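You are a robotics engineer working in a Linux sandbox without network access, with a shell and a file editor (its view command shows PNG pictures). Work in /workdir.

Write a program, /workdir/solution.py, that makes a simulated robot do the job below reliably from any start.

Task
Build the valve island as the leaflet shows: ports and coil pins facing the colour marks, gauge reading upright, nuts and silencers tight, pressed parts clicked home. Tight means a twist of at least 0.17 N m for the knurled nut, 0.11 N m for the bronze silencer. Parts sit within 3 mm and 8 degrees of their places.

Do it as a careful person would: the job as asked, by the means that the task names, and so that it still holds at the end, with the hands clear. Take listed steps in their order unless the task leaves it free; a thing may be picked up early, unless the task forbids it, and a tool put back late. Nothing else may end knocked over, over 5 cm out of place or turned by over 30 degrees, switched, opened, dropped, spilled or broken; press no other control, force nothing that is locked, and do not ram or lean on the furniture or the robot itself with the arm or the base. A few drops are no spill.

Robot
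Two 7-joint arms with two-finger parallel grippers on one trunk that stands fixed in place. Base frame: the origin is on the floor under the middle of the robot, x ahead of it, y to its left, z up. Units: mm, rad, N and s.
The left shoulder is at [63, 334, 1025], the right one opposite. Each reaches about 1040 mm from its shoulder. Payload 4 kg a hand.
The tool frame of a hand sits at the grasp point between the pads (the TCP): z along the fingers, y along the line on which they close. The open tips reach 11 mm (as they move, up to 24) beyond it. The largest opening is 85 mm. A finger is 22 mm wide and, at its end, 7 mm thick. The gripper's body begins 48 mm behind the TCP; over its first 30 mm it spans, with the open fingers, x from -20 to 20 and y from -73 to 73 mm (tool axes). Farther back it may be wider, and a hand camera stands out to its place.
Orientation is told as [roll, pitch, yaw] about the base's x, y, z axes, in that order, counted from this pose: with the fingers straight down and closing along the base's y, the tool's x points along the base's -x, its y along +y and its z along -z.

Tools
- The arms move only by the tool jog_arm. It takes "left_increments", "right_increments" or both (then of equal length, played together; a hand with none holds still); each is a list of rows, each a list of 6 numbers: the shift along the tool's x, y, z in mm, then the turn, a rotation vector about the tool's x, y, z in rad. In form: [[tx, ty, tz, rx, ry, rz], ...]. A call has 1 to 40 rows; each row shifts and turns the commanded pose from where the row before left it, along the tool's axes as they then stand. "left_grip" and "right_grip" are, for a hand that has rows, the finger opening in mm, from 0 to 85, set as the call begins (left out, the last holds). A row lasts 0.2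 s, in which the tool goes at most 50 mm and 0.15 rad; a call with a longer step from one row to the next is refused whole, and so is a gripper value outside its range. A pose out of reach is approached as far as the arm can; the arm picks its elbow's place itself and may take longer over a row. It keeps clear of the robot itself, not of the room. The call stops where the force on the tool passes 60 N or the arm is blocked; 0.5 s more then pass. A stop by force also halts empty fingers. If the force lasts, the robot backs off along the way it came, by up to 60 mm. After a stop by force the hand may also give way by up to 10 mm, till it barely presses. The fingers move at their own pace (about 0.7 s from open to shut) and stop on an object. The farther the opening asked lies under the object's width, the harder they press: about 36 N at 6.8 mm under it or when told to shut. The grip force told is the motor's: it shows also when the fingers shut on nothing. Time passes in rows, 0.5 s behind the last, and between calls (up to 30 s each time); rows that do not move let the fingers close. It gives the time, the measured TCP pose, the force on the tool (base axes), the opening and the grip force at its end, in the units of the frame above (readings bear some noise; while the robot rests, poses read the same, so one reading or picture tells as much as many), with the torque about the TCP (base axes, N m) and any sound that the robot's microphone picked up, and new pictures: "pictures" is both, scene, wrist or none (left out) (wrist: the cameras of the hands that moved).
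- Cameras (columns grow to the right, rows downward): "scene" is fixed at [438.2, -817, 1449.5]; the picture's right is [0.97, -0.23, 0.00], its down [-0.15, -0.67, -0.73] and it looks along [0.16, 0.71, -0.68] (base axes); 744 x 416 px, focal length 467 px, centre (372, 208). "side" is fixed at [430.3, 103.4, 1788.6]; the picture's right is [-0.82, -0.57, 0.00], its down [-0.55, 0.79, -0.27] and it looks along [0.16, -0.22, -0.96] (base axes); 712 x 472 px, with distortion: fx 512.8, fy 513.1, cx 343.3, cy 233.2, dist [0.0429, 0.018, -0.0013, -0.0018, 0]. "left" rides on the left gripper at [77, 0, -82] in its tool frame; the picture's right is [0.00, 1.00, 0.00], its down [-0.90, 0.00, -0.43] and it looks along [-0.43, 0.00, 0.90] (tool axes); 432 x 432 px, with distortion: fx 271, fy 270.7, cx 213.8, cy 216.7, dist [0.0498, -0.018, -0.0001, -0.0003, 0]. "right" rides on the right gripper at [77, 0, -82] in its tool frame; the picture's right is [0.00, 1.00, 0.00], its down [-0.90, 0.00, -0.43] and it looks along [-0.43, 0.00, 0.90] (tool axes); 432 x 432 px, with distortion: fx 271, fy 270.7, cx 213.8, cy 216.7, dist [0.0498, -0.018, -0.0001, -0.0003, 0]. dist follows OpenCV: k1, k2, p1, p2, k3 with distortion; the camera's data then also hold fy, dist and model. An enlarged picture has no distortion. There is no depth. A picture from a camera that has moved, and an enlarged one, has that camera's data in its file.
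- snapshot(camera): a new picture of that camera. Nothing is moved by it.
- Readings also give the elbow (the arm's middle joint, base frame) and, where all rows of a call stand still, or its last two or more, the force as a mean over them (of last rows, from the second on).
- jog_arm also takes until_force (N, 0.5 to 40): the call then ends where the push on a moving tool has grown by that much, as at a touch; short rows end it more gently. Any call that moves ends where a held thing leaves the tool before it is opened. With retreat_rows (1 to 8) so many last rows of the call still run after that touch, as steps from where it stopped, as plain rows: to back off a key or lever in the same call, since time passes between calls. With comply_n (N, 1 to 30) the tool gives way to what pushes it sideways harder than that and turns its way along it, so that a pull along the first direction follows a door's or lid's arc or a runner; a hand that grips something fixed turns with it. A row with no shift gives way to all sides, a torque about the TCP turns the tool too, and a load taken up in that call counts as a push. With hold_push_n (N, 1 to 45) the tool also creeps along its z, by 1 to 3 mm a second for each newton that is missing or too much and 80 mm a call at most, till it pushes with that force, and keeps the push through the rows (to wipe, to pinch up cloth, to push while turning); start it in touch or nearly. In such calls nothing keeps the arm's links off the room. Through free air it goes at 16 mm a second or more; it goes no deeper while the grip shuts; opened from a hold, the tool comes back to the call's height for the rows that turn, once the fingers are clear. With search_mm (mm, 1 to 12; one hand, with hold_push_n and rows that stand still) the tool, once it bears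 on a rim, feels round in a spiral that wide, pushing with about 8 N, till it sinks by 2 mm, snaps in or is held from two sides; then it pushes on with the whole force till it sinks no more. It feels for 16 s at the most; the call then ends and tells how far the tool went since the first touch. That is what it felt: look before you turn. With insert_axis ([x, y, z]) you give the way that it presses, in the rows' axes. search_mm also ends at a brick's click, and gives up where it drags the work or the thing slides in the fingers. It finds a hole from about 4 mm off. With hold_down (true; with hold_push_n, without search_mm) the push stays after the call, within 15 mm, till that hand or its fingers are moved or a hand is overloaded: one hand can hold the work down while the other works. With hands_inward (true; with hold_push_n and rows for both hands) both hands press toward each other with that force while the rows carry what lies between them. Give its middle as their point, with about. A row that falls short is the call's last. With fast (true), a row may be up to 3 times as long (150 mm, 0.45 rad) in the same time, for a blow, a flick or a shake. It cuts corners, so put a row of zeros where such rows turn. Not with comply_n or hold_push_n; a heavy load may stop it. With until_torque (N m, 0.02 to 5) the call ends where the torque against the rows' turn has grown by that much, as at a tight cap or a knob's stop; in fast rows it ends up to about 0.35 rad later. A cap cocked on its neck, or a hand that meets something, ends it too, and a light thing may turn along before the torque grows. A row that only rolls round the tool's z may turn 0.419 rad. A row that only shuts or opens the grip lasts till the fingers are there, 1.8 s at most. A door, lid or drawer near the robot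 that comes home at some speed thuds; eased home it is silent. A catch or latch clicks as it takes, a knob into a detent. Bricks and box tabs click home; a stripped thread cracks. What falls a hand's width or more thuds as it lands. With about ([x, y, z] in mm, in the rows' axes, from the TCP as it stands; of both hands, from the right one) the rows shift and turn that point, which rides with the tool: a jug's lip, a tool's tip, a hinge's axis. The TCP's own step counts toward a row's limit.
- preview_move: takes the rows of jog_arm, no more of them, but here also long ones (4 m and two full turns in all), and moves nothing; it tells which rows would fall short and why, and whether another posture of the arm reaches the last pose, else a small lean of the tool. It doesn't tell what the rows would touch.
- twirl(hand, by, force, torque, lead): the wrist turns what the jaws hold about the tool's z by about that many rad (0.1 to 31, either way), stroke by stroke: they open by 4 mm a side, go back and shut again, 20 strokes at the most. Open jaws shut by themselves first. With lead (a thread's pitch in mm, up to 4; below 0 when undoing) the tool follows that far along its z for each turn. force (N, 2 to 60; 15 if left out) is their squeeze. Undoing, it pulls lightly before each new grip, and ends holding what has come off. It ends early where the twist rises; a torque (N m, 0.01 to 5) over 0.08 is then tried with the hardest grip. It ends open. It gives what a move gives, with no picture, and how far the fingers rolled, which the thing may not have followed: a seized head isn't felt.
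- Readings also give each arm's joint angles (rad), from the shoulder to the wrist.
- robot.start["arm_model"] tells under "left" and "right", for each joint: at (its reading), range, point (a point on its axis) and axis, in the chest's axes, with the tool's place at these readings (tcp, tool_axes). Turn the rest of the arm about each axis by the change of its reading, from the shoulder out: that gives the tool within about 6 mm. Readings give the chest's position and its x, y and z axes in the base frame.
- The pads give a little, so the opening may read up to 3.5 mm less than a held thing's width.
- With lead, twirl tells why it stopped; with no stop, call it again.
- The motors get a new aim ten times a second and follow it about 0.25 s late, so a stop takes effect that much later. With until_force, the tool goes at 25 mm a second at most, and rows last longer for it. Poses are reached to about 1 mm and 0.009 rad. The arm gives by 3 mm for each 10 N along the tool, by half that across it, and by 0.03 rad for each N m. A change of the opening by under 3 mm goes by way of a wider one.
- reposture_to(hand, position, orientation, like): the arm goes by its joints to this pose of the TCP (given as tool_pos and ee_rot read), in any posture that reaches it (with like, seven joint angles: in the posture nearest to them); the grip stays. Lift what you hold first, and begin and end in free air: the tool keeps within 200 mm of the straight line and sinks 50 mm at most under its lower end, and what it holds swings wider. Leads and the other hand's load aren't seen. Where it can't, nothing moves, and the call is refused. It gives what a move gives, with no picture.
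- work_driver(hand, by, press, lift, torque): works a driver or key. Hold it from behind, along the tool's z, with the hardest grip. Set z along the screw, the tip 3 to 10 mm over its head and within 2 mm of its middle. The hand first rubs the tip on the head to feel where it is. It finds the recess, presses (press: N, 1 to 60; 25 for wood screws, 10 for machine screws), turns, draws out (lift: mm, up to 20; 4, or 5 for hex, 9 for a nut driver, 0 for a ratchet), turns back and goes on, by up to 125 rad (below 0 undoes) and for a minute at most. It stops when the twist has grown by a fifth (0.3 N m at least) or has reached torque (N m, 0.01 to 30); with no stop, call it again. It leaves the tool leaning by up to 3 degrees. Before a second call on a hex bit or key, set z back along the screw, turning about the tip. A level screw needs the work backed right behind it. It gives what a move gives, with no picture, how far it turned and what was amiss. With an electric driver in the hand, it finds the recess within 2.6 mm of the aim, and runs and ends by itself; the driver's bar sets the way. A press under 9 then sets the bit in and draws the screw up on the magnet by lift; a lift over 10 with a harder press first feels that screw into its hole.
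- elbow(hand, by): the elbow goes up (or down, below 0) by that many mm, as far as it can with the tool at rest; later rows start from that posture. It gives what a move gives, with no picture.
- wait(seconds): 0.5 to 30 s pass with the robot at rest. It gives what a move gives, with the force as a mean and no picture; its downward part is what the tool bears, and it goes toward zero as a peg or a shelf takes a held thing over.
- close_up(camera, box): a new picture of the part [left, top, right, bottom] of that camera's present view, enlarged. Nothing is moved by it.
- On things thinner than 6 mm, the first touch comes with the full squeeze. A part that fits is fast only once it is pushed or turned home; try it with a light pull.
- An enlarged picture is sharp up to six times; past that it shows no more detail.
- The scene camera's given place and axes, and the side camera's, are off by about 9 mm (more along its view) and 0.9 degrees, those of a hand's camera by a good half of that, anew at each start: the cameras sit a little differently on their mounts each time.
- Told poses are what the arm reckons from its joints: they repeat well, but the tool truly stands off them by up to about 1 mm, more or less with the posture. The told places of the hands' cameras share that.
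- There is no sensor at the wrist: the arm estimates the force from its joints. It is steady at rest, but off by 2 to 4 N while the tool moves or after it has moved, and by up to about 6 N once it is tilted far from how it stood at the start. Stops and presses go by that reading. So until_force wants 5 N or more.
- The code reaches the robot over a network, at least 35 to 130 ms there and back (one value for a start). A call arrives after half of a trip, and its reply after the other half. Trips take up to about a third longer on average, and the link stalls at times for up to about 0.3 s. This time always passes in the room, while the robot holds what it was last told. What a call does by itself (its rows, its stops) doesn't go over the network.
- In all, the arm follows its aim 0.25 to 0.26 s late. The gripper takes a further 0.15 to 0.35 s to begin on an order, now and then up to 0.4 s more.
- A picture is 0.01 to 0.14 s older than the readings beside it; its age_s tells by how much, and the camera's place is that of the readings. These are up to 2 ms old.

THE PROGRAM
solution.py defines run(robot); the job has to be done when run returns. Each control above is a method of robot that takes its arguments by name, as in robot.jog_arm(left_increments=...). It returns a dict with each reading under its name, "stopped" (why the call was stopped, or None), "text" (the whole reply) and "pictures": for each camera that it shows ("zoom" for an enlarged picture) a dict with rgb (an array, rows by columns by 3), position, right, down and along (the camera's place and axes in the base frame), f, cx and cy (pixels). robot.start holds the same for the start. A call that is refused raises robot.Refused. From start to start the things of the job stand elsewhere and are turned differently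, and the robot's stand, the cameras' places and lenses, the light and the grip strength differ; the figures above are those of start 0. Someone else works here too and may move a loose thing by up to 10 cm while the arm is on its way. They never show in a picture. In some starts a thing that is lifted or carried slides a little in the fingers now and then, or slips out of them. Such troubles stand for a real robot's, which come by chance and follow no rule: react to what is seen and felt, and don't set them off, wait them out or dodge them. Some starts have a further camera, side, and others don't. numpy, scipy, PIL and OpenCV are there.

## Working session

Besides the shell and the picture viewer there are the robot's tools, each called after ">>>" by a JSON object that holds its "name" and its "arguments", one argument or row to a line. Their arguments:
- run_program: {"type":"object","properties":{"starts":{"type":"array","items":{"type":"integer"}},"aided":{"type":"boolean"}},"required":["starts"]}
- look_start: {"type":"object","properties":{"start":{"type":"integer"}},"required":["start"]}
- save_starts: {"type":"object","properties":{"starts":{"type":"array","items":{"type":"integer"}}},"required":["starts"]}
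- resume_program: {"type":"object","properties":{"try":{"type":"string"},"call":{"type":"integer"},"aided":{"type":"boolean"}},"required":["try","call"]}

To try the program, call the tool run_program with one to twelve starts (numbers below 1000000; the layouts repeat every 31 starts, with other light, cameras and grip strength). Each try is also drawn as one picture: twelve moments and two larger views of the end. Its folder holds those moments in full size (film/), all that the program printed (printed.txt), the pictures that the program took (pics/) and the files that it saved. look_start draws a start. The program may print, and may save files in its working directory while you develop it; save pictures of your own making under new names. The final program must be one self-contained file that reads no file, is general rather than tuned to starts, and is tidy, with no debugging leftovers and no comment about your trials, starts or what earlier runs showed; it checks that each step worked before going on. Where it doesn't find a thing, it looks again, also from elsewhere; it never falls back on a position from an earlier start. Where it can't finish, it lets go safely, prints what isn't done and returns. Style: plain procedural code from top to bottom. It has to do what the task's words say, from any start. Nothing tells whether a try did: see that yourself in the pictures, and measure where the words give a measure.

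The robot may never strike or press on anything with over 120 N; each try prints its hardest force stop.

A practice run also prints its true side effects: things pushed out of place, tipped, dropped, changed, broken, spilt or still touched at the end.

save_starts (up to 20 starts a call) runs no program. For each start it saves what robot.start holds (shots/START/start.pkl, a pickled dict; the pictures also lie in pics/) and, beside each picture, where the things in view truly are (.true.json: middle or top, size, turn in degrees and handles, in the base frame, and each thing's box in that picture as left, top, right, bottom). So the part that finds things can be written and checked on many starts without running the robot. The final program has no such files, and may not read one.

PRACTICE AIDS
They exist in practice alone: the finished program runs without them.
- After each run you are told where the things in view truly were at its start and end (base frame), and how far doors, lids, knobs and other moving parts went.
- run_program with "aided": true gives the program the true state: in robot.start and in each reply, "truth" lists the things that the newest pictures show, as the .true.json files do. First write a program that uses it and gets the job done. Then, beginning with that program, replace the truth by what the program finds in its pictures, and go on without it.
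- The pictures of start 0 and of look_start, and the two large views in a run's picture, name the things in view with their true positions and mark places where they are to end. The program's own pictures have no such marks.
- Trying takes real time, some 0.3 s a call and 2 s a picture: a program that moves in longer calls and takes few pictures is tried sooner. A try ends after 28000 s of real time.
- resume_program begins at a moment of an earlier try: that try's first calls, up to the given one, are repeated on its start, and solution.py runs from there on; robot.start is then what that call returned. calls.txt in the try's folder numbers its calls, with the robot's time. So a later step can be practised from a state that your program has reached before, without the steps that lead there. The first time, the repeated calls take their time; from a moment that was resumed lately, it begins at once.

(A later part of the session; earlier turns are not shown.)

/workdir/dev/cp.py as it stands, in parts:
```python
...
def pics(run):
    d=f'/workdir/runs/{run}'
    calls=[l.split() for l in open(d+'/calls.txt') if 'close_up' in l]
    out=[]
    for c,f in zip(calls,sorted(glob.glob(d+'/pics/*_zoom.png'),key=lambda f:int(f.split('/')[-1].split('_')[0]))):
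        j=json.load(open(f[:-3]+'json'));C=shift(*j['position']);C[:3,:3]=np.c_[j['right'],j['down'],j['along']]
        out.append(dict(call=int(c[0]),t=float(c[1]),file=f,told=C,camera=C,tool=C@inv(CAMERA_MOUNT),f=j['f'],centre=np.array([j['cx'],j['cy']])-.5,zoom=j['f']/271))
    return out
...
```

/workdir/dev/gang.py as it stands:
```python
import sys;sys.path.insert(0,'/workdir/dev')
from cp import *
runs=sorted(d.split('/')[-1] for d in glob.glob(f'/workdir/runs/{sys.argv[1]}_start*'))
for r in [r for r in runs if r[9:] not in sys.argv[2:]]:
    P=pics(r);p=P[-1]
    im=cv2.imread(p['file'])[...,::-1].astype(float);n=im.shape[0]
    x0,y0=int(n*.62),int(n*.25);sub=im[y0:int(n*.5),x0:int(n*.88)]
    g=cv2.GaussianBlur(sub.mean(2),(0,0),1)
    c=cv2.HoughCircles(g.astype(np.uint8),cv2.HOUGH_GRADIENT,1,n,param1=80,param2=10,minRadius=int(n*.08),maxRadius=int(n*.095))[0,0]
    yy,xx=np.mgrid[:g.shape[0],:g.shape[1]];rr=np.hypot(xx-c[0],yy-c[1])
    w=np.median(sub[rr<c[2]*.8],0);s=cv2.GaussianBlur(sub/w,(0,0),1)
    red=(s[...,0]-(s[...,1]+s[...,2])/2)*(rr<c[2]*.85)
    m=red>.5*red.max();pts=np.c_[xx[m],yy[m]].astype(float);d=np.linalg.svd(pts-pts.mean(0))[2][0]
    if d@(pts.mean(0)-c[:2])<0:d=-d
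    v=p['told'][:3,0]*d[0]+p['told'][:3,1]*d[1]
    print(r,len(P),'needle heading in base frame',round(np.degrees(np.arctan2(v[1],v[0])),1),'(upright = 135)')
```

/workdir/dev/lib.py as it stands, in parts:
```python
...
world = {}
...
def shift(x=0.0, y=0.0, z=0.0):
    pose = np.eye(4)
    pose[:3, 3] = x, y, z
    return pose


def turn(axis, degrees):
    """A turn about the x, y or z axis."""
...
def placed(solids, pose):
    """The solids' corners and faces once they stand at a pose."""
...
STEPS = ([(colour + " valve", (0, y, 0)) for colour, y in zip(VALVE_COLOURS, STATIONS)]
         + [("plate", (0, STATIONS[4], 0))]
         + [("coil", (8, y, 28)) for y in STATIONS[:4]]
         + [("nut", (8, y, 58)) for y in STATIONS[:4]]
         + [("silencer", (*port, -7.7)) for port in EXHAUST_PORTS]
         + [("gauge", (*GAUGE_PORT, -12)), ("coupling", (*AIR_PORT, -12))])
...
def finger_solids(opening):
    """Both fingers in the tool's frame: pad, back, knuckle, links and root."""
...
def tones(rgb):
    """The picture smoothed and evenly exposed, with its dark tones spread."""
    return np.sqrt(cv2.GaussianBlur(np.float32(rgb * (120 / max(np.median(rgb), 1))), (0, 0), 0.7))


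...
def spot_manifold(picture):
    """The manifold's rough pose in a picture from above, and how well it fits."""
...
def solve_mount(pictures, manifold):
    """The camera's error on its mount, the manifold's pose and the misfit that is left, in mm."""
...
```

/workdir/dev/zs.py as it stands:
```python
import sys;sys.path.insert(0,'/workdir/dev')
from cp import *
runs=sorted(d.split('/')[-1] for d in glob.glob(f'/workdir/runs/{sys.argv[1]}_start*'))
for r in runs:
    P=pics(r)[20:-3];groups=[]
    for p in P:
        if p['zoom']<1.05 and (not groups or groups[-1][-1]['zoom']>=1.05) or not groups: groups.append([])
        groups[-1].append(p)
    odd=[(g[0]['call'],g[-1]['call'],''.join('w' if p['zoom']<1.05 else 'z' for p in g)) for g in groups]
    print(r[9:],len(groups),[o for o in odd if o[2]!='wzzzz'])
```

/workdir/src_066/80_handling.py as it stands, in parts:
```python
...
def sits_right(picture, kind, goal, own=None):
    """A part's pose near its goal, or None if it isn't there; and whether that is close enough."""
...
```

>>> {"name": "run_program", "arguments": {
  "starts": [713029,713001,713003,713005,713006,713007,713009,713011,713014,713015,713026,713060]
}}

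```text
start 713029: the program ran to its end; ended at 1109 s after 660 calls; force stops 0; side effects: none; picture: runs/066_start713029/film.png
truly, at the start (base frame, mm): solenoid coil middle [521.0, 83.0, 755.0], turned -151.0 degrees; solenoid coil middle [561.0, 142.0, 755.0], turned -94.0 degrees; solenoid coil middle [500.0, 154.0, 755.0], turned -77.0 degrees; solenoid coil middle [617.0, 170.0, 755.0], turned -75.0 degrees; red valve middle [517.0, 371.0, 775.0], turned 117.0 degrees; knurled nut middle [617.0, -246.0, 747.0], turned 86.0 degrees; yellow valve middle [705.0, 394.0, 775.0], turned -62.0 degrees; knurled nut middle [546.0, 273.0, 747.0], turned 167.0 degrees; green valve middle [760.0, 486.0, 775.0], turned 110.0 degrees; knurled nut middle [609.0, 113.0, 747.0], turned 176.0 degrees; blue valve middle [733.0, 306.0, 775.0], turned 80.0 degrees; knurled nut middle [632.0, -92.0, 747.0], turned 176.0 degrees; blanking plate middle [547.0, -13.0, 748.0], turned 24.0 degrees; bronze silencer middle [535.0, -222.0, 762.0], turned 109.0 degrees; bronze silencer middle [748.0, -356.0, 762.0], turned -92.0 degrees; air coupling middle [570.0, 70.0, 766.0], turned 165.0 degrees
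truly, at the end (base frame, mm): solenoid coil middle [720.0, 232.0, 819.0], turned -91.0 degrees; solenoid coil middle [720.0, 178.0, 819.0], turned -91.0 degrees; solenoid coil middle [720.0, 70.0, 819.0], turned -90.0 degrees; solenoid coil middle [720.0, 124.0, 819.0], turned -90.0 degrees; red valve middle [714.0, 232.0, 811.0], turned -90.0 degrees; knurled nut middle [726.0, 70.0, 842.0], turned 66.0 degrees; yellow valve middle [714.0, 178.0, 811.0], turned -90.0 degrees; knurled nut middle [726.0, 178.0, 842.0], turned -175.0 degrees; green valve middle [714.0, 124.0, 811.0], turned -90.0 degrees; knurled nut middle [726.0, 232.0, 842.0], turned -157.0 degrees; blue valve middle [714.0, 70.0, 811.0], turned -90.0 degrees; knurled nut middle [726.0, 124.0, 842.0], turned -159.0 degrees; blanking plate middle [718.0, 16.0, 784.0], turned -90.0 degrees; bronze silencer middle [744.0, -38.0, 790.0], turned 111.0 degrees; bronze silencer middle [692.0, -38.0, 790.0], turned -52.0 degrees; air coupling middle [688.0, -96.0, 790.0], turned 146.0 degrees
The valve island is built.

start 713001: the program ran to its end; ended at 1248 s after 768 calls; force stops 0; side effects: none; picture: runs/066_start713001/film.png
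truly, at the start (base frame, mm): solenoid coil middle [612.0, 37.0, 755.0], turned -98.0 degrees; solenoid coil middle [659.0, -50.0, 755.0], turned -115.0 degrees; solenoid coil middle [645.0, -239.0, 755.0], turned 14.0 degrees; solenoid coil middle [634.0, 170.0, 755.0], turned 115.0 degrees; red valve middle [654.0, 239.0, 775.0], turned -42.0 degrees; knurled nut middle [683.0, -152.0, 747.0], turned 47.0 degrees; yellow valve middle [835.0, 236.0, 775.0], turned -69.0 degrees; knurled nut middle [558.0, -21.0, 747.0], turned -153.0 degrees; green valve middle [759.0, 365.0, 775.0], turned 33.0 degrees; knurled nut middle [681.0, 64.0, 747.0], turned -117.0 degrees; blue valve middle [539.0, 131.0, 775.0], turned 18.0 degrees; knurled nut middle [572.0, -266.0, 747.0], turned 166.0 degrees; blanking plate middle [616.0, -123.0, 748.0], turned -150.0 degrees; bronze silencer middle [654.0, -307.0, 762.0], turned 94.0 degrees; bronze silencer middle [622.0, -433.0, 762.0], turned -142.0 degrees; air coupling middle [733.0, -300.0, 766.0], turned -55.0 degrees
truly, at the end (base frame, mm): solenoid coil middle [770.0, 82.0, 819.0], turned -90.0 degrees; solenoid coil middle [770.0, 28.0, 819.0], turned -90.0 degrees; solenoid coil middle [770.0, -26.0, 819.0], turned -90.0 degrees; solenoid coil middle [769.0, -80.0, 819.0], turned -91.0 degrees; red valve middle [764.0, 82.0, 811.0], turned -90.0 degrees; knurled nut middle [776.0, -26.0, 842.0], turned 31.0 degrees; yellow valve middle [764.0, 28.0, 811.0], turned -90.0 degrees; knurled nut middle [776.0, 82.0, 842.0], turned -99.0 degrees; green valve middle [764.0, -26.0, 811.0], turned -90.0 degrees; knurled nut middle [776.0, 28.0, 842.0], turned -85.0 degrees; blue valve middle [764.0, -80.0, 811.0],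 turned -90.0 degrees; knurled nut middle [776.0, -80.0, 842.0], turned 90.0 degrees; blanking plate middle [768.0, -134.0, 784.0], turned 90.0 degrees; bronze silencer middle [794.0, -188.0, 790.0], turned 94.0 degrees; bronze silencer middle [742.0, -188.0, 790.0], turned -122.0 degrees; air coupling middle [739.0, -245.0, 790.0], turned -105.0 degrees
The valve island is built.

start 713003: the program ran to its end; ended at 1081 s after 601 calls; force stops 0; side effects: none; picture: runs/066_start713003/film.png
truly, at the start (base frame, mm): solenoid coil middle [471.0, -90.0, 755.0], turned -107.0 degrees; solenoid coil middle [547.0, -37.0, 755.0], turned -13.0 degrees; solenoid coil middle [539.0, 236.0, 755.0], turned 115.0 degrees; solenoid coil middle [536.0, -246.0, 755.0], turned -159.0 degrees; red valve middle [637.0, 270.0, 775.0], turned 102.0 degrees; knurled nut middle [620.0, -198.0, 747.0], turned -81.0 degrees; yellow valve middle [791.0, 303.0, 775.0], turned 156.0 degrees; knurled nut middle [566.0, 15.0, 747.0], turned -111.0 degrees; green valve middle [618.0, 450.0, 775.0], turned 120.0 degrees; knurled nut middle [462.0, -200.0, 747.0], turned -62.0 degrees; blue valve middle [494.0, 33.0, 775.0], turned -110.0 degrees; knurled nut middle [574.0, 115.0, 747.0], turned 119.0 degrees; blanking plate middle [534.0, -393.0, 748.0], turned 39.0 degrees; bronze silencer middle [554.0, -180.0, 762.0], turned -23.0 degrees; bronze silencer middle [487.0, -282.0, 762.0], turned 150.0 degrees; air coupling middle [545.0, -131.0, 766.0], turned 131.0 degrees
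truly, at the end (base frame, mm): solenoid coil middle [670.0, 182.0, 819.0], turned -90.0 degrees; solenoid coil middle [670.0, 74.0, 819.0], turned -90.0 degrees; solenoid coil middle [670.0, 128.0, 819.0], turned -90.0 degrees; solenoid coil middle [670.0, 20.0, 819.0], turned -91.0 degrees; red valve middle [664.0, 182.0, 811.0], turned -90.0 degrees; knurled nut middle [676.0, 20.0, 842.0], turned -111.0 degrees; yellow valve middle [664.0, 128.0, 811.0], turned -90.0 degrees; knurled nut middle [676.0, 182.0, 842.0], turned -85.0 degrees; green valve middle [664.0, 74.0, 811.0], turned -90.0 degrees; knurled nut middle [676.0, 74.0, 842.0], turned -33.0 degrees; blue valve middle [664.0, 20.0, 811.0], turned -90.0 degrees; knurled nut middle [676.0, 128.0, 842.0], turned 130.0 degrees; blanking plate middle [668.0, -34.0, 784.0], turned -90.0 degrees; bronze silencer middle [694.0, -88.0, 790.0], turned -23.0 degrees; bronze silencer middle [642.0, -88.0, 790.0], turned 160.0 degrees; air coupling middle [639.0, -145.0, 790.0], turned 120.0 degrees
The valve island is built.

start 713005: the program ran to its end; ended at 1098 s after 640 calls; force stops 0; side effects: none; picture: runs/066_start713005/film.png
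truly, at the start (base frame, mm): solenoid coil middle [566.0, 29.0, 755.0], turned 86.0 degrees; solenoid coil middle [747.0, 216.0, 755.0], turned 129.0 degrees; solenoid coil middle [598.0, 273.0, 755.0], turned 16.0 degrees; solenoid coil middle [624.0, 78.0, 755.0], turned 169.0 degrees; red valve middle [666.0, 384.0, 775.0], turned -27.0 degrees; knurled nut middle [641.0, -107.0, 747.0], turned 65.0 degrees; yellow valve middle [534.0, 423.0, 775.0], turned -88.0 degrees; knurled nut middle [553.0, -192.0, 747.0], turned 174.0 degrees; green valve middle [534.0, 237.0, 775.0], turned 157.0 degrees; knurled nut middle [538.0, -86.0, 747.0], turned 141.0 degrees; blue valve middle [634.0, 198.0, 775.0], turned -158.0 degrees; knurled nut middle [894.0, -287.0, 747.0], turned -116.0 degrees; blanking plate middle [521.0, -284.0, 748.0], turned 3.0 degrees; bronze silencer middle [624.0, -313.0, 762.0], turned 98.0 degrees; bronze silencer middle [785.0, -86.0, 762.0], turned -173.0 degrees; air coupling middle [617.0, -243.0, 766.0], turned 24.0 degrees
truly, at the end (base frame, mm): solenoid coil middle [719.0, 24.0, 819.0], turned -90.0 degrees; solenoid coil middle [719.0, -30.0, 819.0], turned -91.0 degrees; solenoid coil middle [718.0, 78.0, 819.0], turned -91.0 degrees; solenoid coil middle [719.0, 132.0, 819.0], turned -90.0 degrees; red valve middle [714.0, 132.0, 811.0], turned -90.0 degrees; knurled nut middle [726.0, 24.0, 842.0], turned 84.0 degrees; yellow valve middle [714.0, 78.0, 811.0], turned -90.0 degrees; knurled nut middle [726.0, 78.0, 842.0], turned -155.0 degrees; green valve middle [714.0, 24.0, 811.0], turned -90.0 degrees; knurled nut middle [726.0, 132.0, 842.0], turned 178.0 degrees; blue valve middle [714.0, -30.0, 811.0], turned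 -90.0 degrees; knurled nut middle [726.0, -30.0, 842.0], turned -101.0 degrees; blanking plate middle [718.0, -84.0, 784.0], turned -90.0 degrees; bronze silencer middle [744.0, -138.0, 790.0], turned 98.0 degrees; bronze silencer middle [692.0, -138.0, 790.0], turned -132.0 degrees; air coupling middle [689.0, -196.0, 790.0], turned 14.0 degrees
The valve island is built.

start 713006: the program ran to its end; ended at 1141 s after 650 calls; force stops 0; side effects: none; picture: runs/066_start713006/film.png
truly, at the start (base frame, mm): solenoid coil middle [626.0, -12.0, 755.0], turned -111.0 degrees; solenoid coil middle [509.0, 71.0, 755.0], turned 153.0 degrees; solenoid coil middle [544.0, -131.0, 755.0], turned -137.0 degrees; solenoid coil middle [645.0, -156.0, 755.0], turned 64.0 degrees; red valve middle [774.0, 243.0, 775.0], turned 145.0 degrees; knurled nut middle [574.0, 114.0, 747.0], turned -105.0 degrees; yellow valve middle [573.0, 414.0, 775.0], turned -170.0 degrees; knurled nut middle [577.0, -238.0, 747.0], turned 28.0 degrees; green valve middle [835.0, 400.0, 775.0], turned 69.0 degrees; knurled nut middle [786.0, -190.0, 747.0], turned -167.0 degrees; blue valve middle [627.0, 314.0, 775.0], turned 20.0 degrees; knurled nut middle [539.0, -288.0, 747.0], turned 157.0 degrees; blanking plate middle [555.0, -360.0, 748.0], turned -108.0 degrees; bronze silencer middle [628.0, -257.0, 762.0], turned -113.0 degrees; bronze silencer middle [644.0, -331.0, 762.0], turned 0.0 degrees; air coupling middle [643.0, 55.0, 766.0], turned 165.0 degrees
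truly, at the end (base frame, mm): solenoid coil middle [720.0, 132.0, 819.0], turned -91.0 degrees; solenoid coil middle [720.0, 78.0, 819.0], turned -90.0 degrees; solenoid coil middle [719.0, 24.0, 819.0], turned -90.0 degrees; solenoid coil middle [720.0, -30.0, 819.0], turned -91.0 degrees; red valve middle [714.0, 132.0, 811.0], turned -91.0 degrees; knurled nut middle [726.0, 132.0, 842.0], turned -72.0 degrees; yellow valve middle [714.0, 78.0, 811.0], turned -90.0 degrees; knurled nut middle [726.0, 78.0, 842.0], turned 51.0 degrees; green valve middle [714.0, 24.0, 811.0], turned -90.0 degrees; knurled nut middle [726.0, -30.0, 842.0], turned -125.0 degrees; blue valve middle [714.0, -30.0, 811.0], turned -90.0 degrees; knurled nut middle [726.0, 24.0, 842.0], turned 136.0 degrees; blanking plate middle [718.0, -84.0, 784.0], turned -90.0 degrees; bronze silencer middle [692.0, -138.0, 790.0], turned -93.0 degrees; bronze silencer middle [744.0, -138.0, 790.0], turned 0.0 degrees; air coupling middle [688.0, -196.0, 790.0], turned -165.0 degrees
The valve island is built.

start 713007: the program ran to its end; ended at 965 s after 570 calls; force stops 0; side effects: none; picture: runs/066_start713007/film.png
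truly, at the start (base frame, mm): solenoid coil middle [505.0, -105.0, 755.0], turned 141.0 degrees; solenoid coil middle [605.0, 73.0, 755.0], turned -90.0 degrees; solenoid coil middle [513.0, -202.0, 755.0], turned -173.0 degrees; solenoid coil middle [572.0, 220.0, 755.0], turned 34.0 degrees; red valve middle [630.0, 338.0, 775.0], turned 26.0 degrees; knurled nut middle [535.0, 54.0, 747.0], turned -163.0 degrees; yellow valve middle [622.0, 154.0, 775.0], turned 72.0 degrees; knurled nut middle [613.0, -295.0, 747.0], turned 100.0 degrees; green valve middle [750.0, 260.0, 775.0], turned -16.0 degrees; knurled nut middle [631.0, -89.0, 747.0], turned 140.0 degrees; blue valve middle [589.0, 1.0, 775.0], turned -98.0 degrees; knurled nut middle [621.0, -192.0, 747.0], turned 98.0 degrees; blanking plate middle [537.0, -519.0, 748.0], turned 32.0 degrees; bronze silencer middle [593.0, -148.0, 762.0], turned -53.0 degrees; bronze silencer middle [749.0, -530.0, 762.0], turned -158.0 degrees; air coupling middle [910.0, -274.0, 766.0], turned -84.0 degrees
truly, at the end (base frame, mm): solenoid coil middle [720.0, 82.0, 819.0], turned -90.0 degrees; solenoid coil middle [720.0, 28.0, 819.0], turned -90.0 degrees; solenoid coil middle [719.0, -26.0, 819.0], turned -90.0 degrees; solenoid coil middle [719.0, -80.0, 819.0], turned -91.0 degrees; red valve middle [714.0, 82.0, 811.0], turned -90.0 degrees; knurled nut middle [726.0, 82.0, 842.0], turned -120.0 degrees; yellow valve middle [714.0, 28.0, 811.0], turned -89.0 degrees; knurled nut middle [726.0, -80.0, 842.0], turned 81.0 degrees; green valve middle [714.0, -26.0, 811.0], turned -90.0 degrees; knurled nut middle [726.0, 28.0, 842.0], turned 155.0 degrees; blue valve middle [714.0, -80.0, 811.0], turned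 -90.0 degrees; knurled nut middle [726.0, -26.0, 842.0], turned 82.0 degrees; blanking plate middle [718.0, -134.0, 784.0], turned 90.0 degrees; bronze silencer middle [744.0, -188.0, 790.0], turned -63.0 degrees; bronze silencer middle [692.0, -188.0, 790.0], turned -89.0 degrees; air coupling middle [688.0, -246.0, 790.0], turned -63.0 degrees
The valve island is built.

start 713009: the program ran to its end; ended at 1025 s after 567 calls; force stops 0; side effects: none; picture: runs/066_start713009/film.png
truly, at the start (base frame, mm): solenoid coil middle [487.0, 54.0, 755.0], turned -73.0 degrees; solenoid coil middle [436.0, 307.0, 755.0], turned 13.0 degrees; solenoid coil middle [515.0, -128.0, 755.0], turned 73.0 degrees; solenoid coil middle [400.0, 95.0, 755.0], turned 71.0 degrees; red valve middle [708.0, 407.0, 775.0], turned 45.0 degrees; knurled nut middle [471.0, 230.0, 747.0], turned -174.0 degrees; yellow valve middle [674.0, 282.0, 775.0], turned 11.0 degrees; knurled nut middle [476.0, -336.0, 747.0], turned 122.0 degrees; green valve middle [543.0, 270.0, 775.0], turned -46.0 degrees; knurled nut middle [688.0, -178.0, 747.0], turned -171.0 degrees; blue valve middle [523.0, 161.0, 775.0], turned -20.0 degrees; knurled nut middle [486.0, 1.0, 747.0], turned 156.0 degrees; blanking plate middle [415.0, -79.0, 748.0], turned -108.0 degrees; bronze silencer middle [541.0, -432.0, 762.0], turned 32.0 degrees; bronze silencer middle [488.0, -81.0, 762.0], turned -13.0 degrees; air coupling middle [543.0, -194.0, 766.0], turned -141.0 degrees
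truly, at the end (base frame, mm): solenoid coil middle [620.0, 78.0, 819.0], turned -91.0 degrees; solenoid coil middle [619.0, -30.0, 819.0], turned -90.0 degrees; solenoid coil middle [619.0, 24.0, 819.0], turned -91.0 degrees; solenoid coil middle [620.0, 132.0, 819.0], turned -90.0 degrees; red valve middle [614.0, 132.0, 811.0], turned -90.0 degrees; knurled nut middle [626.0, 78.0, 842.0], turned -162.0 degrees; yellow valve middle [614.0, 78.0, 811.0], turned -91.0 degrees; knurled nut middle [626.0, 24.0, 842.0], turned 117.0 degrees; green valve middle [614.0, 24.0, 811.0], turned -90.0 degrees; knurled nut middle [626.0, -30.0, 842.0], turned 134.0 degrees; blue valve middle [614.0, -30.0, 811.0], turned -90.0 degrees; knurled nut middle [626.0, 132.0, 842.0], turned -179.0 degrees; blanking plate middle [618.0, -84.0, 784.0], turned 90.0 degrees; bronze silencer middle [644.0, -138.0, 790.0], turned 72.0 degrees; bronze silencer middle [592.0, -138.0, 790.0], turned -3.0 degrees; air coupling middle [588.0, -196.0, 790.0], turned -101.0 degrees
The valve island is built.

start 713011: the program ran to its end; ended at 1155 s after 625 calls; force stops 0; side effects: none; picture: runs/066_start713011/film.png
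truly, at the start (base frame, mm): solenoid coil middle [583.0, 86.0, 755.0], turned 58.0 degrees; solenoid coil middle [608.0, 157.0, 755.0], turned -62.0 degrees; solenoid coil middle [462.0, 174.0, 755.0], turned 171.0 degrees; solenoid coil middle [668.0, 167.0, 755.0], turned 42.0 degrees; red valve middle [535.0, 270.0, 775.0], turned -104.0 degrees; knurled nut middle [557.0, -324.0, 747.0], turned 165.0 degrees; yellow valve middle [723.0, 308.0, 775.0], turned -127.0 degrees; knurled nut middle [570.0, -271.0, 747.0], turned -10.0 degrees; green valve middle [756.0, 230.0, 775.0], turned 89.0 degrees; knurled nut middle [698.0, -527.0, 747.0], turned -18.0 degrees; blue valve middle [501.0, 353.0, 775.0], turned 162.0 degrees; knurled nut middle [787.0, -502.0, 747.0], turned 116.0 degrees; blanking plate middle [481.0, -110.0, 748.0], turned -139.0 degrees; bronze silencer middle [455.0, -178.0, 762.0], turned 123.0 degrees; bronze silencer middle [454.0, -334.0, 762.0], turned 99.0 degrees; air coupling middle [694.0, -322.0, 766.0], turned 150.0 degrees
truly, at the end (base frame, mm): solenoid coil middle [669.0, -26.0, 819.0], turned -90.0 degrees; solenoid coil middle [670.0, 28.0, 819.0], turned -90.0 degrees; solenoid coil middle [670.0, 82.0, 819.0], turned -90.0 degrees; solenoid coil middle [670.0, -79.0, 819.0], turned -90.0 degrees; red valve middle [664.0, 82.0, 811.0], turned -90.0 degrees; knurled nut middle [676.0, -26.0, 842.0], turned 156.0 degrees; yellow valve middle [664.0, 28.0, 811.0], turned -90.0 degrees; knurled nut middle [676.0, 82.0, 842.0], turned -17.0 degrees; green valve middle [664.0, -26.0, 811.0], turned -90.0 degrees; knurled nut middle [676.0, 28.0, 842.0], turned 10.0 degrees; blue valve middle [664.0, -80.0, 811.0],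 turned -90.0 degrees; knurled nut middle [676.0, -80.0, 842.0], turned 165.0 degrees; blanking plate middle [668.0, -134.0, 784.0], turned 90.0 degrees; bronze silencer middle [694.0, -188.0, 790.0], turned 114.0 degrees; bronze silencer middle [642.0, -188.0, 790.0], turned 119.0 degrees; air coupling middle [639.0, -246.0, 790.0], turned 158.0 degrees
Not done: a gauge was not seen to sit right.

start 713014: the program ran to its end; ended at 963 s after 541 calls; force stops 0; side effects: vm nut3 on the floor; picture: runs/066_start713014/film.png
truly, at the start (base frame, mm): solenoid coil middle [628.0, 56.0, 755.0], turned 78.0 degrees; solenoid coil middle [532.0, -360.0, 755.0], turned 0.0 degrees; solenoid coil middle [584.0, -296.0, 755.0], turned 180.0 degrees; solenoid coil middle [499.0, 58.0, 755.0], turned -166.0 degrees; red valve middle [603.0, 131.0, 775.0], turned 75.0 degrees; knurled nut middle [544.0, -309.0, 747.0], turned 4.0 degrees; yellow valve middle [596.0, 248.0, 775.0], turned -67.0 degrees; knurled nut middle [556.0, -545.0, 747.0], turned 149.0 degrees; green valve middle [772.0, 324.0, 775.0], turned 131.0 degrees; knurled nut middle [582.0, -48.0, 747.0], turned -95.0 degrees; blue valve middle [807.0, 163.0, 775.0], turned -77.0 degrees; knurled nut middle [554.0, -446.0, 747.0], turned 80.0 degrees; blanking plate middle [638.0, -394.0, 748.0], turned -58.0 degrees; bronze silencer middle [640.0, -203.0, 762.0], turned -24.0 degrees; bronze silencer middle [609.0, -553.0, 762.0], turned -93.0 degrees; air coupling middle [890.0, -380.0, 751.0], turned -85.0 degrees
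truly, at the end (base frame, mm): solenoid coil middle [720.0, -130.0, 819.0], turned -90.0 degrees; solenoid coil middle [720.0, -22.0, 819.0], turned -91.0 degrees; solenoid coil middle [719.0, -76.0, 819.0], turned -91.0 degrees; solenoid coil middle [720.0, 32.0, 819.0], turned -90.0 degrees; red valve middle [714.0, 32.0, 811.0], turned -90.0 degrees; knurled nut middle [726.0, -22.0, 842.0], turned -7.0 degrees; yellow valve middle [714.0, -22.0, 811.0], turned -90.0 degrees; knurled nut middle [726.0, -76.0, 842.0], turned 145.0 degrees; green valve middle [714.0, -76.0, 811.0], turned -90.0 degrees; knurled nut middle [726.0, 32.0, 842.0], turned -63.0 degrees; blue valve middle [714.0, -130.0, 811.0], turned -91.0 degrees; knurled nut middle [-54.0, -715.0, 7.0], turned -65.0 degrees; blanking plate middle [718.0, -184.0, 784.0], turned -90.0 degrees; bronze silencer middle [640.0, -203.0, 762.0], turned -24.0 degrees; bronze silencer middle [609.0, -553.0, 762.0], turned -93.0 degrees; air coupling middle [890.0, -380.0, 751.0], turned -85.0 degrees
Not done: no loose nut was found; still to be fitted: nut, silencer, silencer, gauge, coupling.

start 713015: the program ran to its end; ended at 1068 s after 557 calls; force stops 0; side effects: none; picture: runs/066_start713015/film.png
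truly, at the start (base frame, mm): solenoid coil middle [671.0, 290.0, 755.0], turned 63.0 degrees; solenoid coil middle [691.0, 360.0, 755.0], turned 151.0 degrees; solenoid coil middle [528.0, -12.0, 755.0], turned -144.0 degrees; solenoid coil middle [490.0, -104.0, 755.0], turned 59.0 degrees; red valve middle [436.0, 206.0, 775.0], turned 175.0 degrees; knurled nut middle [718.0, -203.0, 747.0], turned -135.0 degrees; yellow valve middle [772.0, 334.0, 775.0], turned 100.0 degrees; knurled nut middle [448.0, -201.0, 747.0], turned -179.0 degrees; green valve middle [444.0, 128.0, 775.0], turned 92.0 degrees; knurled nut middle [409.0, -87.0, 747.0], turned 59.0 degrees; blue valve middle [617.0, 354.0, 775.0], turned 63.0 degrees; knurled nut middle [802.0, -380.0, 747.0], turned -105.0 degrees; blanking plate middle [421.0, -305.0, 748.0], turned -175.0 degrees; bronze silencer middle [583.0, -376.0, 762.0], turned -52.0 degrees; bronze silencer middle [667.0, -197.0, 762.0], turned -29.0 degrees; air coupling middle [701.0, -112.0, 764.0], turned 11.0 degrees
truly, at the end (base frame, mm): solenoid coil middle [619.0, 20.0, 819.0], turned -90.0 degrees; solenoid coil middle [620.0, 128.0, 819.0], turned -91.0 degrees; solenoid coil middle [620.0, 182.0, 819.0], turned -91.0 degrees; solenoid coil middle [619.0, 74.0, 819.0], turned -91.0 degrees; red valve middle [614.0, 182.0, 811.0], turned -90.0 degrees; knurled nut middle [626.0, 20.0, 842.0], turned -172.0 degrees; yellow valve middle [614.0, 128.0, 811.0], turned -91.0 degrees; knurled nut middle [626.0, 128.0, 842.0], turned 169.0 degrees; green valve middle [614.0, 74.0, 811.0], turned -90.0 degrees; knurled nut middle [626.0, 182.0, 842.0], turned 102.0 degrees; blue valve middle [614.0, 20.0, 811.0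], turned -90.0 degrees; knurled nut middle [626.0, 74.0, 842.0], turned -57.0 degrees; blanking plate middle [618.0, -34.0, 784.0], turned 90.0 degrees; bronze silencer middle [644.0, -88.0, 790.0], turned -52.0 degrees; bronze silencer middle [592.0, -88.0, 790.0], turned -30.0 degrees; air coupling middle [588.0, -146.0, 790.0], turned -21.0 degrees
The valve island is built.

start 713026: the program ran to its end; ended at 1071 s after 574 calls; force stops 0; side effects: none; picture: runs/066_start713026/film.png
truly, at the start (base frame, mm): solenoid coil middle [518.0, 163.0, 755.0], turned 98.0 degrees; solenoid coil middle [447.0, -12.0, 755.0], turned 154.0 degrees; solenoid coil middle [455.0, 113.0, 755.0], turned -100.0 degrees; solenoid coil middle [439.0, -274.0, 755.0], turned 159.0 degrees; red valve middle [661.0, 171.0, 775.0], turned 124.0 degrees; knurled nut middle [574.0, -376.0, 747.0], turned -48.0 degrees; yellow valve middle [809.0, 167.0, 775.0], turned -34.0 degrees; knurled nut middle [543.0, -67.0, 747.0], turned 42.0 degrees; green valve middle [554.0, 37.0, 775.0], turned 55.0 degrees; knurled nut middle [553.0, -216.0, 747.0], turned -155.0 degrees; blue valve middle [579.0, 263.0, 775.0], turned 64.0 degrees; knurled nut middle [617.0, -587.0, 747.0], turned -81.0 degrees; blanking plate middle [823.0, -518.0, 748.0], turned 38.0 degrees; bronze silencer middle [794.0, -442.0, 762.0], turned -178.0 degrees; bronze silencer middle [471.0, -394.0, 762.0], turned 5.0 degrees; air coupling middle [520.0, -348.0, 766.0], turned -155.0 degrees
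truly, at the end (base frame, mm): solenoid coil middle [670.0, -130.0, 819.0], turned -90.0 degrees; solenoid coil middle [669.0, 32.0, 819.0], turned -90.0 degrees; solenoid coil middle [669.0, -22.0, 819.0], turned -91.0 degrees; solenoid coil middle [669.0, -75.0, 819.0], turned -90.0 degrees; red valve middle [664.0, 32.0, 811.0], turned -90.0 degrees; knurled nut middle [676.0, -130.0, 842.0], turned -53.0 degrees; yellow valve middle [664.0, -22.0, 811.0], turned -90.0 degrees; knurled nut middle [676.0, 32.0, 842.0], turned -178.0 degrees; green valve middle [664.0, -76.0, 811.0], turned -90.0 degrees; knurled nut middle [676.0, -76.0, 842.0], turned 171.0 degrees; blue valve middle [664.0, -130.0, 811.0], turned -90.0 degrees; knurled nut middle [676.0, -22.0, 842.0], turned -63.0 degrees; blanking plate middle [668.0, -184.0, 784.0], turned 90.0 degrees; bronze silencer middle [642.0, -238.0, 790.0], turned -108.0 degrees; bronze silencer middle [694.0, -238.0, 790.0], turned 20.0 degrees; air coupling middle [639.0, -296.0, 790.0], turned -155.0 degrees
The valve island is built.

start 713060: the program ran to its end; ended at 1173 s after 679 calls; force stops 0; side effects: none; picture: runs/066_start713060/film.png
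truly, at the start (base frame, mm): solenoid coil middle [521.0, 83.0, 755.0], turned -151.0 degrees; solenoid coil middle [561.0, 142.0, 755.0], turned -94.0 degrees; solenoid coil middle [500.0, 154.0, 755.0], turned -77.0 degrees; solenoid coil middle [617.0, 170.0, 755.0], turned -75.0 degrees; red valve middle [517.0, 371.0, 775.0], turned 117.0 degrees; knurled nut middle [617.0, -246.0, 747.0], turned 86.0 degrees; yellow valve middle [705.0, 394.0, 775.0], turned -62.0 degrees; knurled nut middle [546.0, 273.0, 747.0], turned 167.0 degrees; green valve middle [760.0, 486.0, 775.0], turned 110.0 degrees; knurled nut middle [609.0, 113.0, 747.0], turned 176.0 degrees; blue valve middle [733.0, 306.0, 775.0], turned 80.0 degrees; knurled nut middle [632.0, -92.0, 747.0], turned 176.0 degrees; blanking plate middle [547.0, -13.0, 748.0], turned 24.0 degrees; bronze silencer middle [535.0, -222.0, 762.0], turned 109.0 degrees; bronze silencer middle [748.0, -356.0, 762.0], turned -92.0 degrees; air coupling middle [570.0, 70.0, 766.0], turned 165.0 degrees
truly, at the end (base frame, mm): solenoid coil middle [720.0, 232.0, 819.0], turned -91.0 degrees; solenoid coil middle [719.0, 178.0, 819.0], turned -91.0 degrees; solenoid coil middle [718.0, 70.0, 819.0], turned -90.0 degrees; solenoid coil middle [720.0, 124.0, 819.0], turned -91.0 degrees; red valve middle [714.0, 232.0, 811.0], turned -90.0 degrees; knurled nut middle [726.0, 70.0, 842.0], turned 61.0 degrees; yellow valve middle [714.0, 178.0, 811.0], turned -91.0 degrees; knurled nut middle [726.0, 178.0, 842.0], turned -80.0 degrees; green valve middle [714.0, 124.0, 811.0], turned -90.0 degrees; knurled nut middle [726.0, 232.0, 842.0], turned -159.0 degrees; blue valve middle [714.0, 70.0, 811.0], turned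 -91.0 degrees; knurled nut middle [726.0, 124.0, 842.0], turned -159.0 degrees; blanking plate middle [718.0, 16.0, 784.0], turned 90.0 degrees; bronze silencer middle [744.0, -38.0, 790.0], turned 109.0 degrees; bronze silencer middle [692.0, -38.0, 790.0], turned -52.0 degrees; air coupling middle [688.0, -96.0, 790.0], turned 146.0 degrees
The valve island is built.
```

```bash
cd /workdir; python3 dev/gang.py 066 713014 | awk '{printf "%s %s; ",substr($1,10),$8}'; echo; python3 dev/zs.py 066; python3 dev/cp.py 066_start713011 540 700 250; cp pics/m.png pics/a.png
```

```text
713001 135.8; 713003 133.7; 713005 134.0; 713006 134.3; 713007 132.3; 713009 135.6; 
713001 21 [(47, 68, 'wwzzzz'), (156, 160, 'wzz'), (163, 173, 'wzzz'), (183, 187, 'wzz'), (194, 213, 'wwzzzz'), (254, 262, 'wzzz')]
713003 17 [(48, 72, 'wwzzzz')]
713005 20 [(47, 69, 'wwzzzz'), (216, 224, 'wzzz'), (518, 527, 'wzzz'), (567, 575, 'wzzz')]
713006 20 [(47, 69, 'wwzzzz'), (158, 159, 'wz'), (434, 442, 'wzzz'), (578, 586, 'wzzz')]
713007 17 [(47, 68, 'wwzzzz')]
713009 18 [(50, 73, 'wwzzzz'), (165, 169, 'wzz')]
713011 23 [(47, 70, 'wwzzzz'), (94, 102, 'wzzz'), (236, 244, 'wzzz'), (513, 517, 'wzz'), (520, 521, 'wz'), (524, 532, 'wzzz'), (539, 547, 'wzzz'), (587, 614, 'wzzzzz')]
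713014 16 [(47, 69, 'wwzzzz'), (92, 100, 'wzzz'), (239, 247, 'wzzz'), (420, 424, 'wzz'), (431, 489, 'wwzzzz'), (491, 534, 'wwwwwwwwwwwwwwwwwwwww')]
713015 18 [(48, 70, 'wwzzzz'), (218, 226, 'wzzz')]
713026 19 [(47, 68, 'wwzzzz'), (173, 177, 'wzz'), (184, 204, 'wwzzzz'), (247, 251, 'wzz'), (258, 318, 'wwzzzz')]
713029 18 [(47, 70, 'wwzzzz'), (93, 101, 'wzzz')]
713060 20 [(49, 57, 'wwzz'), (64, 84, 'wwzzzz'), (109, 117, 'wzzz'), (324, 328, 'wzz'), (335, 412, 'wwzzzz')]
540 1008.4 [ 495. -226.  855.] 14/20 2.2
543 1021.3 [ 516. -213.  815.] 120/-40 1.9
547 1032.1 [519. 208. 803.] 90/50 1.6
554 1040.8 [520. 179. 860.] 90/30 1.0
555 1041.4 [520. 179. 860.] 90/30 2.2
558 1044.5 [521. 211. 819.] 98/39 2.1
563 1060.2 [ 694. -215.  838.] -90/40 1.4
584 1098.6 [ 659. -266.  865.] 30/30 2.5
587 1103.2 [ 658. -341.  865.] 30/30 1.0
588 1104.4 [ 658. -342.  865.] 30/30 2.2
591 1110.7 [ 691. -323.  832.] 30/10 2.2
595 1117.4 [ 621. -261.  847.] 40/10 1.4
610 1135.2 [ 607. -271.  869.] 40/30 2.5
614 1141.1 [627.  56. 896.] 0/30 1.6
617 1143.3 [627. -50. 896.] -0/30 1.6
621 1150.1 [ 627. -198.  898.] 0/30 1.5
624 1152.5 [ 626. -244.  895.] -0/30 2.3Traceback (most recent call last):
  File "/workdir/dev/gang.py", line 9, in <module>
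    c=cv2.HoughCircles(g.astype(np.uint8),cv2.HOUGH_GRADIENT,1,n,param1=80,param2=10,minRadius=int(n*.08),maxRadius=int(n*.095))[0,0]
      ~~~~~~~~~~~~~~~~~~~~~~~~~~~~~~~~~~~~~~~~~~~~~~~~~~~~~~~~~~~~~~~~~~~~~~~~~~~~~~~~~~~~~~~~~~~~~~~~~~~~~~~~~~~~~~~~~~~~~~~~~~^^^^^
TypeError: 'NoneType' object is not subscriptable
```

View /workdir/pics/a.png

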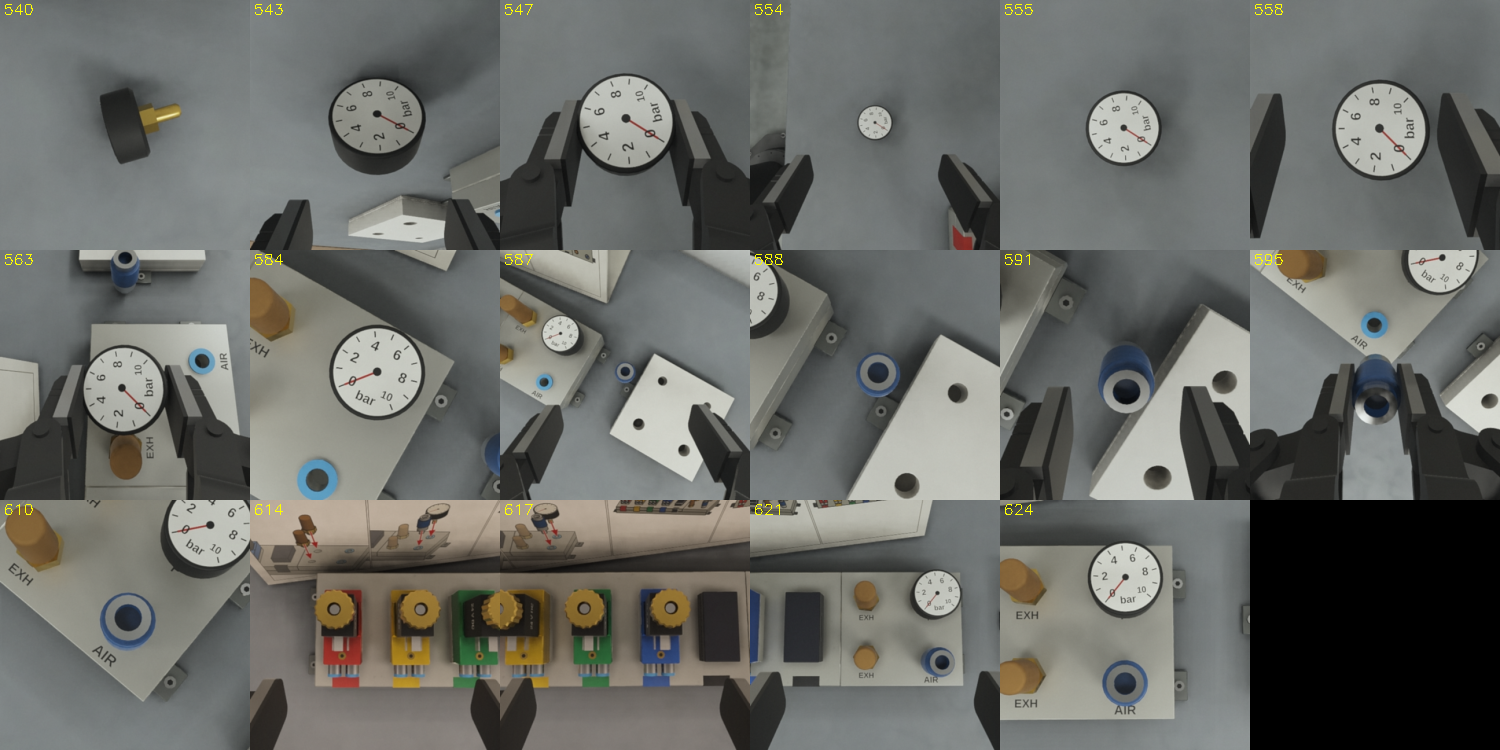

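```bash
cd /workdir && python3 - <<'EOF'
import sys;sys.path.insert(0,'/workdir/dev')
from cp import *
def ful(p,e=np.eye(4)):
    rgb=cv2.imread(p['file'])[...,::-1].copy();return dict(p,rgb=rgb,tones=tones(rgb),camera=p['told']@e,fingers=placed(finger_solids(85),p['tool']))
lib.note=lambda *a:print(*a)
P=pics('066_start713011');m=spot_manifold(ful(P[0]))[1];e,M,_=solve_mount([ful(p) for p in P[11:17]],m)
world.update(bench=M,leaflet=M@shift(120,-52,-36)@turn('y',15),parts=[])
for p in P:
    if p['call'] in(584,621,624): print(p['call'],end=' ');sits_right(ful(p,e),'gauge',M@shift(*STEPS[-2][1]))
EOF
sed -n 563,584p runs/066_start713011/calls.txt | paste - - - -; sed -n '/^def lead_in/,/^def start_thread/p' src/80_handling.py
```

```text
584 sits gauge 0.961668058498958 [-0.53  0.    1.2 ] [ 0.06 -0.16  6.  ]
621 sits gauge 0.7880783932199669 [-0.56 -0.53  1.36] [-1.   -0.41  7.  ]
624 sits gauge 0.8482805908167725 [-0.84  0.    1.17] [-0.12 -0.36  5.  ]
563 1060.2 s close_up	564 1061.6 s jog_arm	565 1062.6 s jog_arm	566 1063.6 s jog_arm
567 1064.6 s jog_arm	568 1066.2 s jog_arm	569 1075.1 s jog_arm	570 1076.3 s jog_arm
571 1077.5 s jog_arm	572 1078.7 s jog_arm	573 1079.8 s jog_arm	574 1084.2 s jog_arm
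575 1085.6 s reposture_to	576 1087.4 s jog_arm	577 1090.1 s jog_arm	578 1093.0 s jog_arm
579 1094.2 s jog_arm	580 1095.2 s jog_arm	581 1096.6 s jog_arm	582 1097.0 s preview_move
583 1098.5 s jog_arm	584 1098.6 s close_up		
def lead_in(place):
    """Sets the held part on its pins, stem or port. Gives its goal as the arm reckons it, or None."""
    load = world["load"]
    hand, kind = load["hand"], load["kind"]
    rim, entered = ENTRY[kind.split()[-1]]
    goal = world["manifold"][hand] @ shift(*place)

    def height():
        return load_pose()[2, 3] - goal[2, 3]

    for _ in range(3):
        aside = apply(turn("z", heading_of(goal @ load["held"])), [-20, 0, 0])
        hover = shift(*aside[:2], rim + 18) @ goal
        map_terrain()
        points = np.vstack([hand_cloud(round(load["grasp"]["width"]))[0], load_cloud()])
        hover = shift(z=max(depth_in_terrain((hover @ load["held"])[None], points, 2)[0] + 5, 0)) @ hover
        if not carry(hover):
            return None
        picture = photograph(hand, apply(tool_pose(hand), [0, 0, 25]), 68)
        if not sight_load(picture):
            return None
        if kind == "gauge":
            load["held"] = inv(read_needle(picture, load_pose())) @ picture["tool"]
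        goal = sight_manifold(picture, hand, place) @ shift(*place)
        if not has_room(goal @ load["held"], load["grasp"]["width"]):
            return None
        if not move(hand, *(shift(z=z) @ goal @ load["held"] for z in (height(), rim + 5)), mm=20, within=0.7):
            return None
        load["free force"], world["clicked"] = reading(hand, "contact_force")[2], False
        note("above", untwist(inv(goal) @ load_pose()))
        feel_way(hand, [raised(hand, -rim - 8)], 6)
        note("touch", untwist(inv(goal) @ load_pose()))
        sunk = height() < entered
        if not sunk and holds(hand, load["grasp"]) and not world["clicked"]:
            jog(hand, still(3), hold_push_n=8, search_mm=3, insert_axis=(-tool_pose(hand)[2, :3]).tolist())
            # A silencer sinks no deeper than it may have slid in the fingers by now.
            sunk = height() < entered and kind != "silencer"
            note("search", untwist(inv(goal) @ load_pose()))
        if not holds(hand, load["grasp"]):
            return None
        if kind == "nut" and height() < 3.5:
            # A nut that slides down past the thread's start is upside down.
            load["held"] = TURNED_OVER[kind] @ load["held"]
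            move(hand, raised(hand, rim + 15), mm=5, within=25)
            return None
        if sunk or world["clicked"] or is_caught(hand):
            return goal
    return None


def bear_down(hand, lowest, free_force):
    """Presses down step by step till a click has been heard, the push is hard or the tool is down at a height."""
    for _ in range(8):
        jog(hand, rows_through(hand, [raised(hand, -5)], 2.5) + still(1))
        if world["clicked"] or tool_pose(hand)[2, 3] < lowest or reading(hand, "contact_force")[2] > free_force + 32:
            break
    note("bear", world["clicked"], tool_pose(hand)[2, 3] - lowest, reading(hand, "contact_force")[2] - free_force)
    ease_off(hand, free_force)


def best_way(tools, costs, present, rise):
    """The hand that best reaches one of several ways through poses, and the index of that way."""
    costs = np.array([costs + strain(hand, tools, rise).sum(0) + 3 * (hand != present) for hand in HANDS])
    hand, index = np.unravel_index(costs.argmin(), costs.shape)
    return HANDS[hand], index


def press_from_above(hand, stack):
    """Presses with shut fingers on the top of a stack of parts, till the lowest clicks home."""
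    corners = corners_of([body for part in stack for body in solids_of(part)])
    top = corners[corners[:, 2] > corners[:, 2].max() - 0.5].mean(0)
    choices = [(heading, lean) for heading in range(-90, 91, 15) for lean in (8, 16, 24)]
    tools = np.array([aimed(top, heading, lean) @ shift(9, 0, -fingertip(0)) for heading, lean in choices])
    map_terrain(parts=[part for part in world["parts"] if not any(part is other for other in stack)])
    hand, index = best_way(tools[None], np.minimum(crowding(tools, 0), 20) + np.array(choices)[:, 1] / 10, hand, 30)
    map_terrain(parts=world["parts"] + [{**part, "pose": shift(z=12) @ part["pose"]} for part in stack])
    make_room_for(hand)
    set_fingers(hand, 0)
    world["clicked"] = False
    if travel(hand, shift(z=25) @ tools[index]):
        free_force = reading(hand, "contact_force")[2]
        feel_way(hand, [shift(z=-2) @ tools[index]], 6)
        bear_down(hand, tools[index][2, 3] - 5, free_force)
        move(hand, raised(hand, 40), mm=15, within=25)


def press_home(goal, opening):
    """Presses the held part till it clicks: in the grip, or else from above with shut fingers."""
    load = world["load"]
    hand = load["hand"]
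    bear_down(hand, (goal @ load["held"])[2, 3] - 2, load["free force"])
    let_go(hand, opening, 80)
    if not world["clicked"]:
        press_from_above(hand, [{"kind": load["kind"], "pose": goal}])


def press_back():
    """Presses home anew what was heard to spring from its seat near the hand."""
    hand, spot = world.pop("sprung")
    fitted = [part for part in world["parts"] if part["fitted"]]
    pressed = [part for part in fitted if part["kind"] not in (*THREADS, "coil")]
    for part in sorted(pressed, key=lambda part: norm(part["pose"][:2, 3] - spot[:2]))[:3]:
        press_from_above(hand, [other for other in fitted if norm(np.subtract(other["place"], part["place"])[:2]) < 12])
        if world["clicked"]:
            return
    world["faults"].append("a part sprang from its seat and did not click home again")


def wrench_pose(seat, thread, heading, height, x=0.0, y=0.0):
    """The tool round a screwed part, with its fingertips at one of the thread's heights."""
    tips = aimed([3 + x, y, thread[height]], 0, thread["lean"])
    return seat @ turn("z", heading) @ tips @ shift(z=-fingertip(24))


def roll_down(hand, seat, thread, heading, rounds):
    """Spins a part down its thread: each pad in turn strokes past it, as a thumb and a finger would."""
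    middle = wrench_pose(seat, thread, heading, "rolling")
    move(hand, middle, mm=10, within=1.0)
    lap = [wrench_pose(seat, thread, heading, "rolling", side * x, -4 * side) for side in (1, -1) for x in (-12, 12)]
    for done in range(0, rounds, 8):
        rows = rows_of([middle, *lap * min(rounds - done, 8), middle])
        jog(hand, still(2) + rows + still(1), thread["opening"])
    set_fingers(hand, 33)


def tighten_once(hand, seat, thread, heading):
    """One stroke with the hardest grip. Gives the twists that the part stood fast against, or None if it is gone.

    Once it no longer turns along, its corners force the pads apart. The twist is then at its
    height, and is read as what the arm is relieved of on letting go.
    """
    poses = [wrench_pose(seat, thread, heading - angle, "tightening", 1) for angle in range(-STROKE, STROKE + 1, 6)]
    move(hand, poses[0], within=1.0)
    set_fingers(hand, 0)
    least, twists = reading(hand, "width"), []
    for row in rows_of(poses):
        least = min(least, reading(hand, "width"))
        if least < 15 or jog(hand, [row] + still(1))["stopped"]:
            break
        if reading(hand, "width") > least + 0.55:
            loaded = moment_about(hand, seat)
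            note("climb", float(least), float(reading(hand, "width")))
            set_fingers(hand, 33)
            twists.append(loaded - moment_about(hand, seat))
            note("twist", twists[-1])
            if twists[-1] > 1.2 * thread["twist"]:
                return twists
            set_fingers(hand, 0)
            least = reading(hand, "width")
    set_fingers(hand, 33)
    return twists if least > 4 else None


def moment_about(hand, seat):
    arm = tool_pose(hand)[:3, 3] - seat[:3, 3]
    return reading(hand, "moment")[2] + np.cross(arm / 1000, reading(hand, "contact_force"))[2]


def screw_home(hand, thread, seat):
    """Spins a started part down its thread and tightens it. Gives the twist that it stood."""
    headings = np.arange(-90, 91, 10)
    sweeps = np.array([[wrench_pose(seat, thread, heading + angle, "tightening") for heading in headings]
                       for angle in (-STROKE, 0, STROKE)])
    costs = sum(np.minimum(crowding(poses, 33), 20) for poses in sweeps) + (headings / thread["heading"]) ** 4
    worker, index = best_way(sweeps, costs, hand, 0)
    hand, heading, seat = worker, headings[index], world["manifold"][worker] @ inv(world["manifold"][hand]) @ seat
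    ready = wrench_pose(seat, thread, heading, "rolling")
    make_room_for(hand)
    if not (can_reach(hand, [shift(z=35) @ ready, ready]) and travel(hand, shift(z=35) @ ready, 33)):
        raise RuntimeError("the hand could not reach a part to screw it down")
    twists, latest = [], []
    if move(hand, ready, mm=20):
        for rounds in (thread["rounds"], 3, 3, 3, 0, 6, 0, 12, 0):
            if rounds and not latest:
                roll_down(hand, seat, thread, heading, rounds)
            latest = tighten_once(hand, seat, thread, heading)
            twists += latest or []
            if latest is None or max(twists, default=0) > 1.2 * thread["twist"] or len(twists) > 5:
                break
    move(hand, raised(hand, 50))
    return max(twists, default=0)


def start_thread(hand, seat):
```

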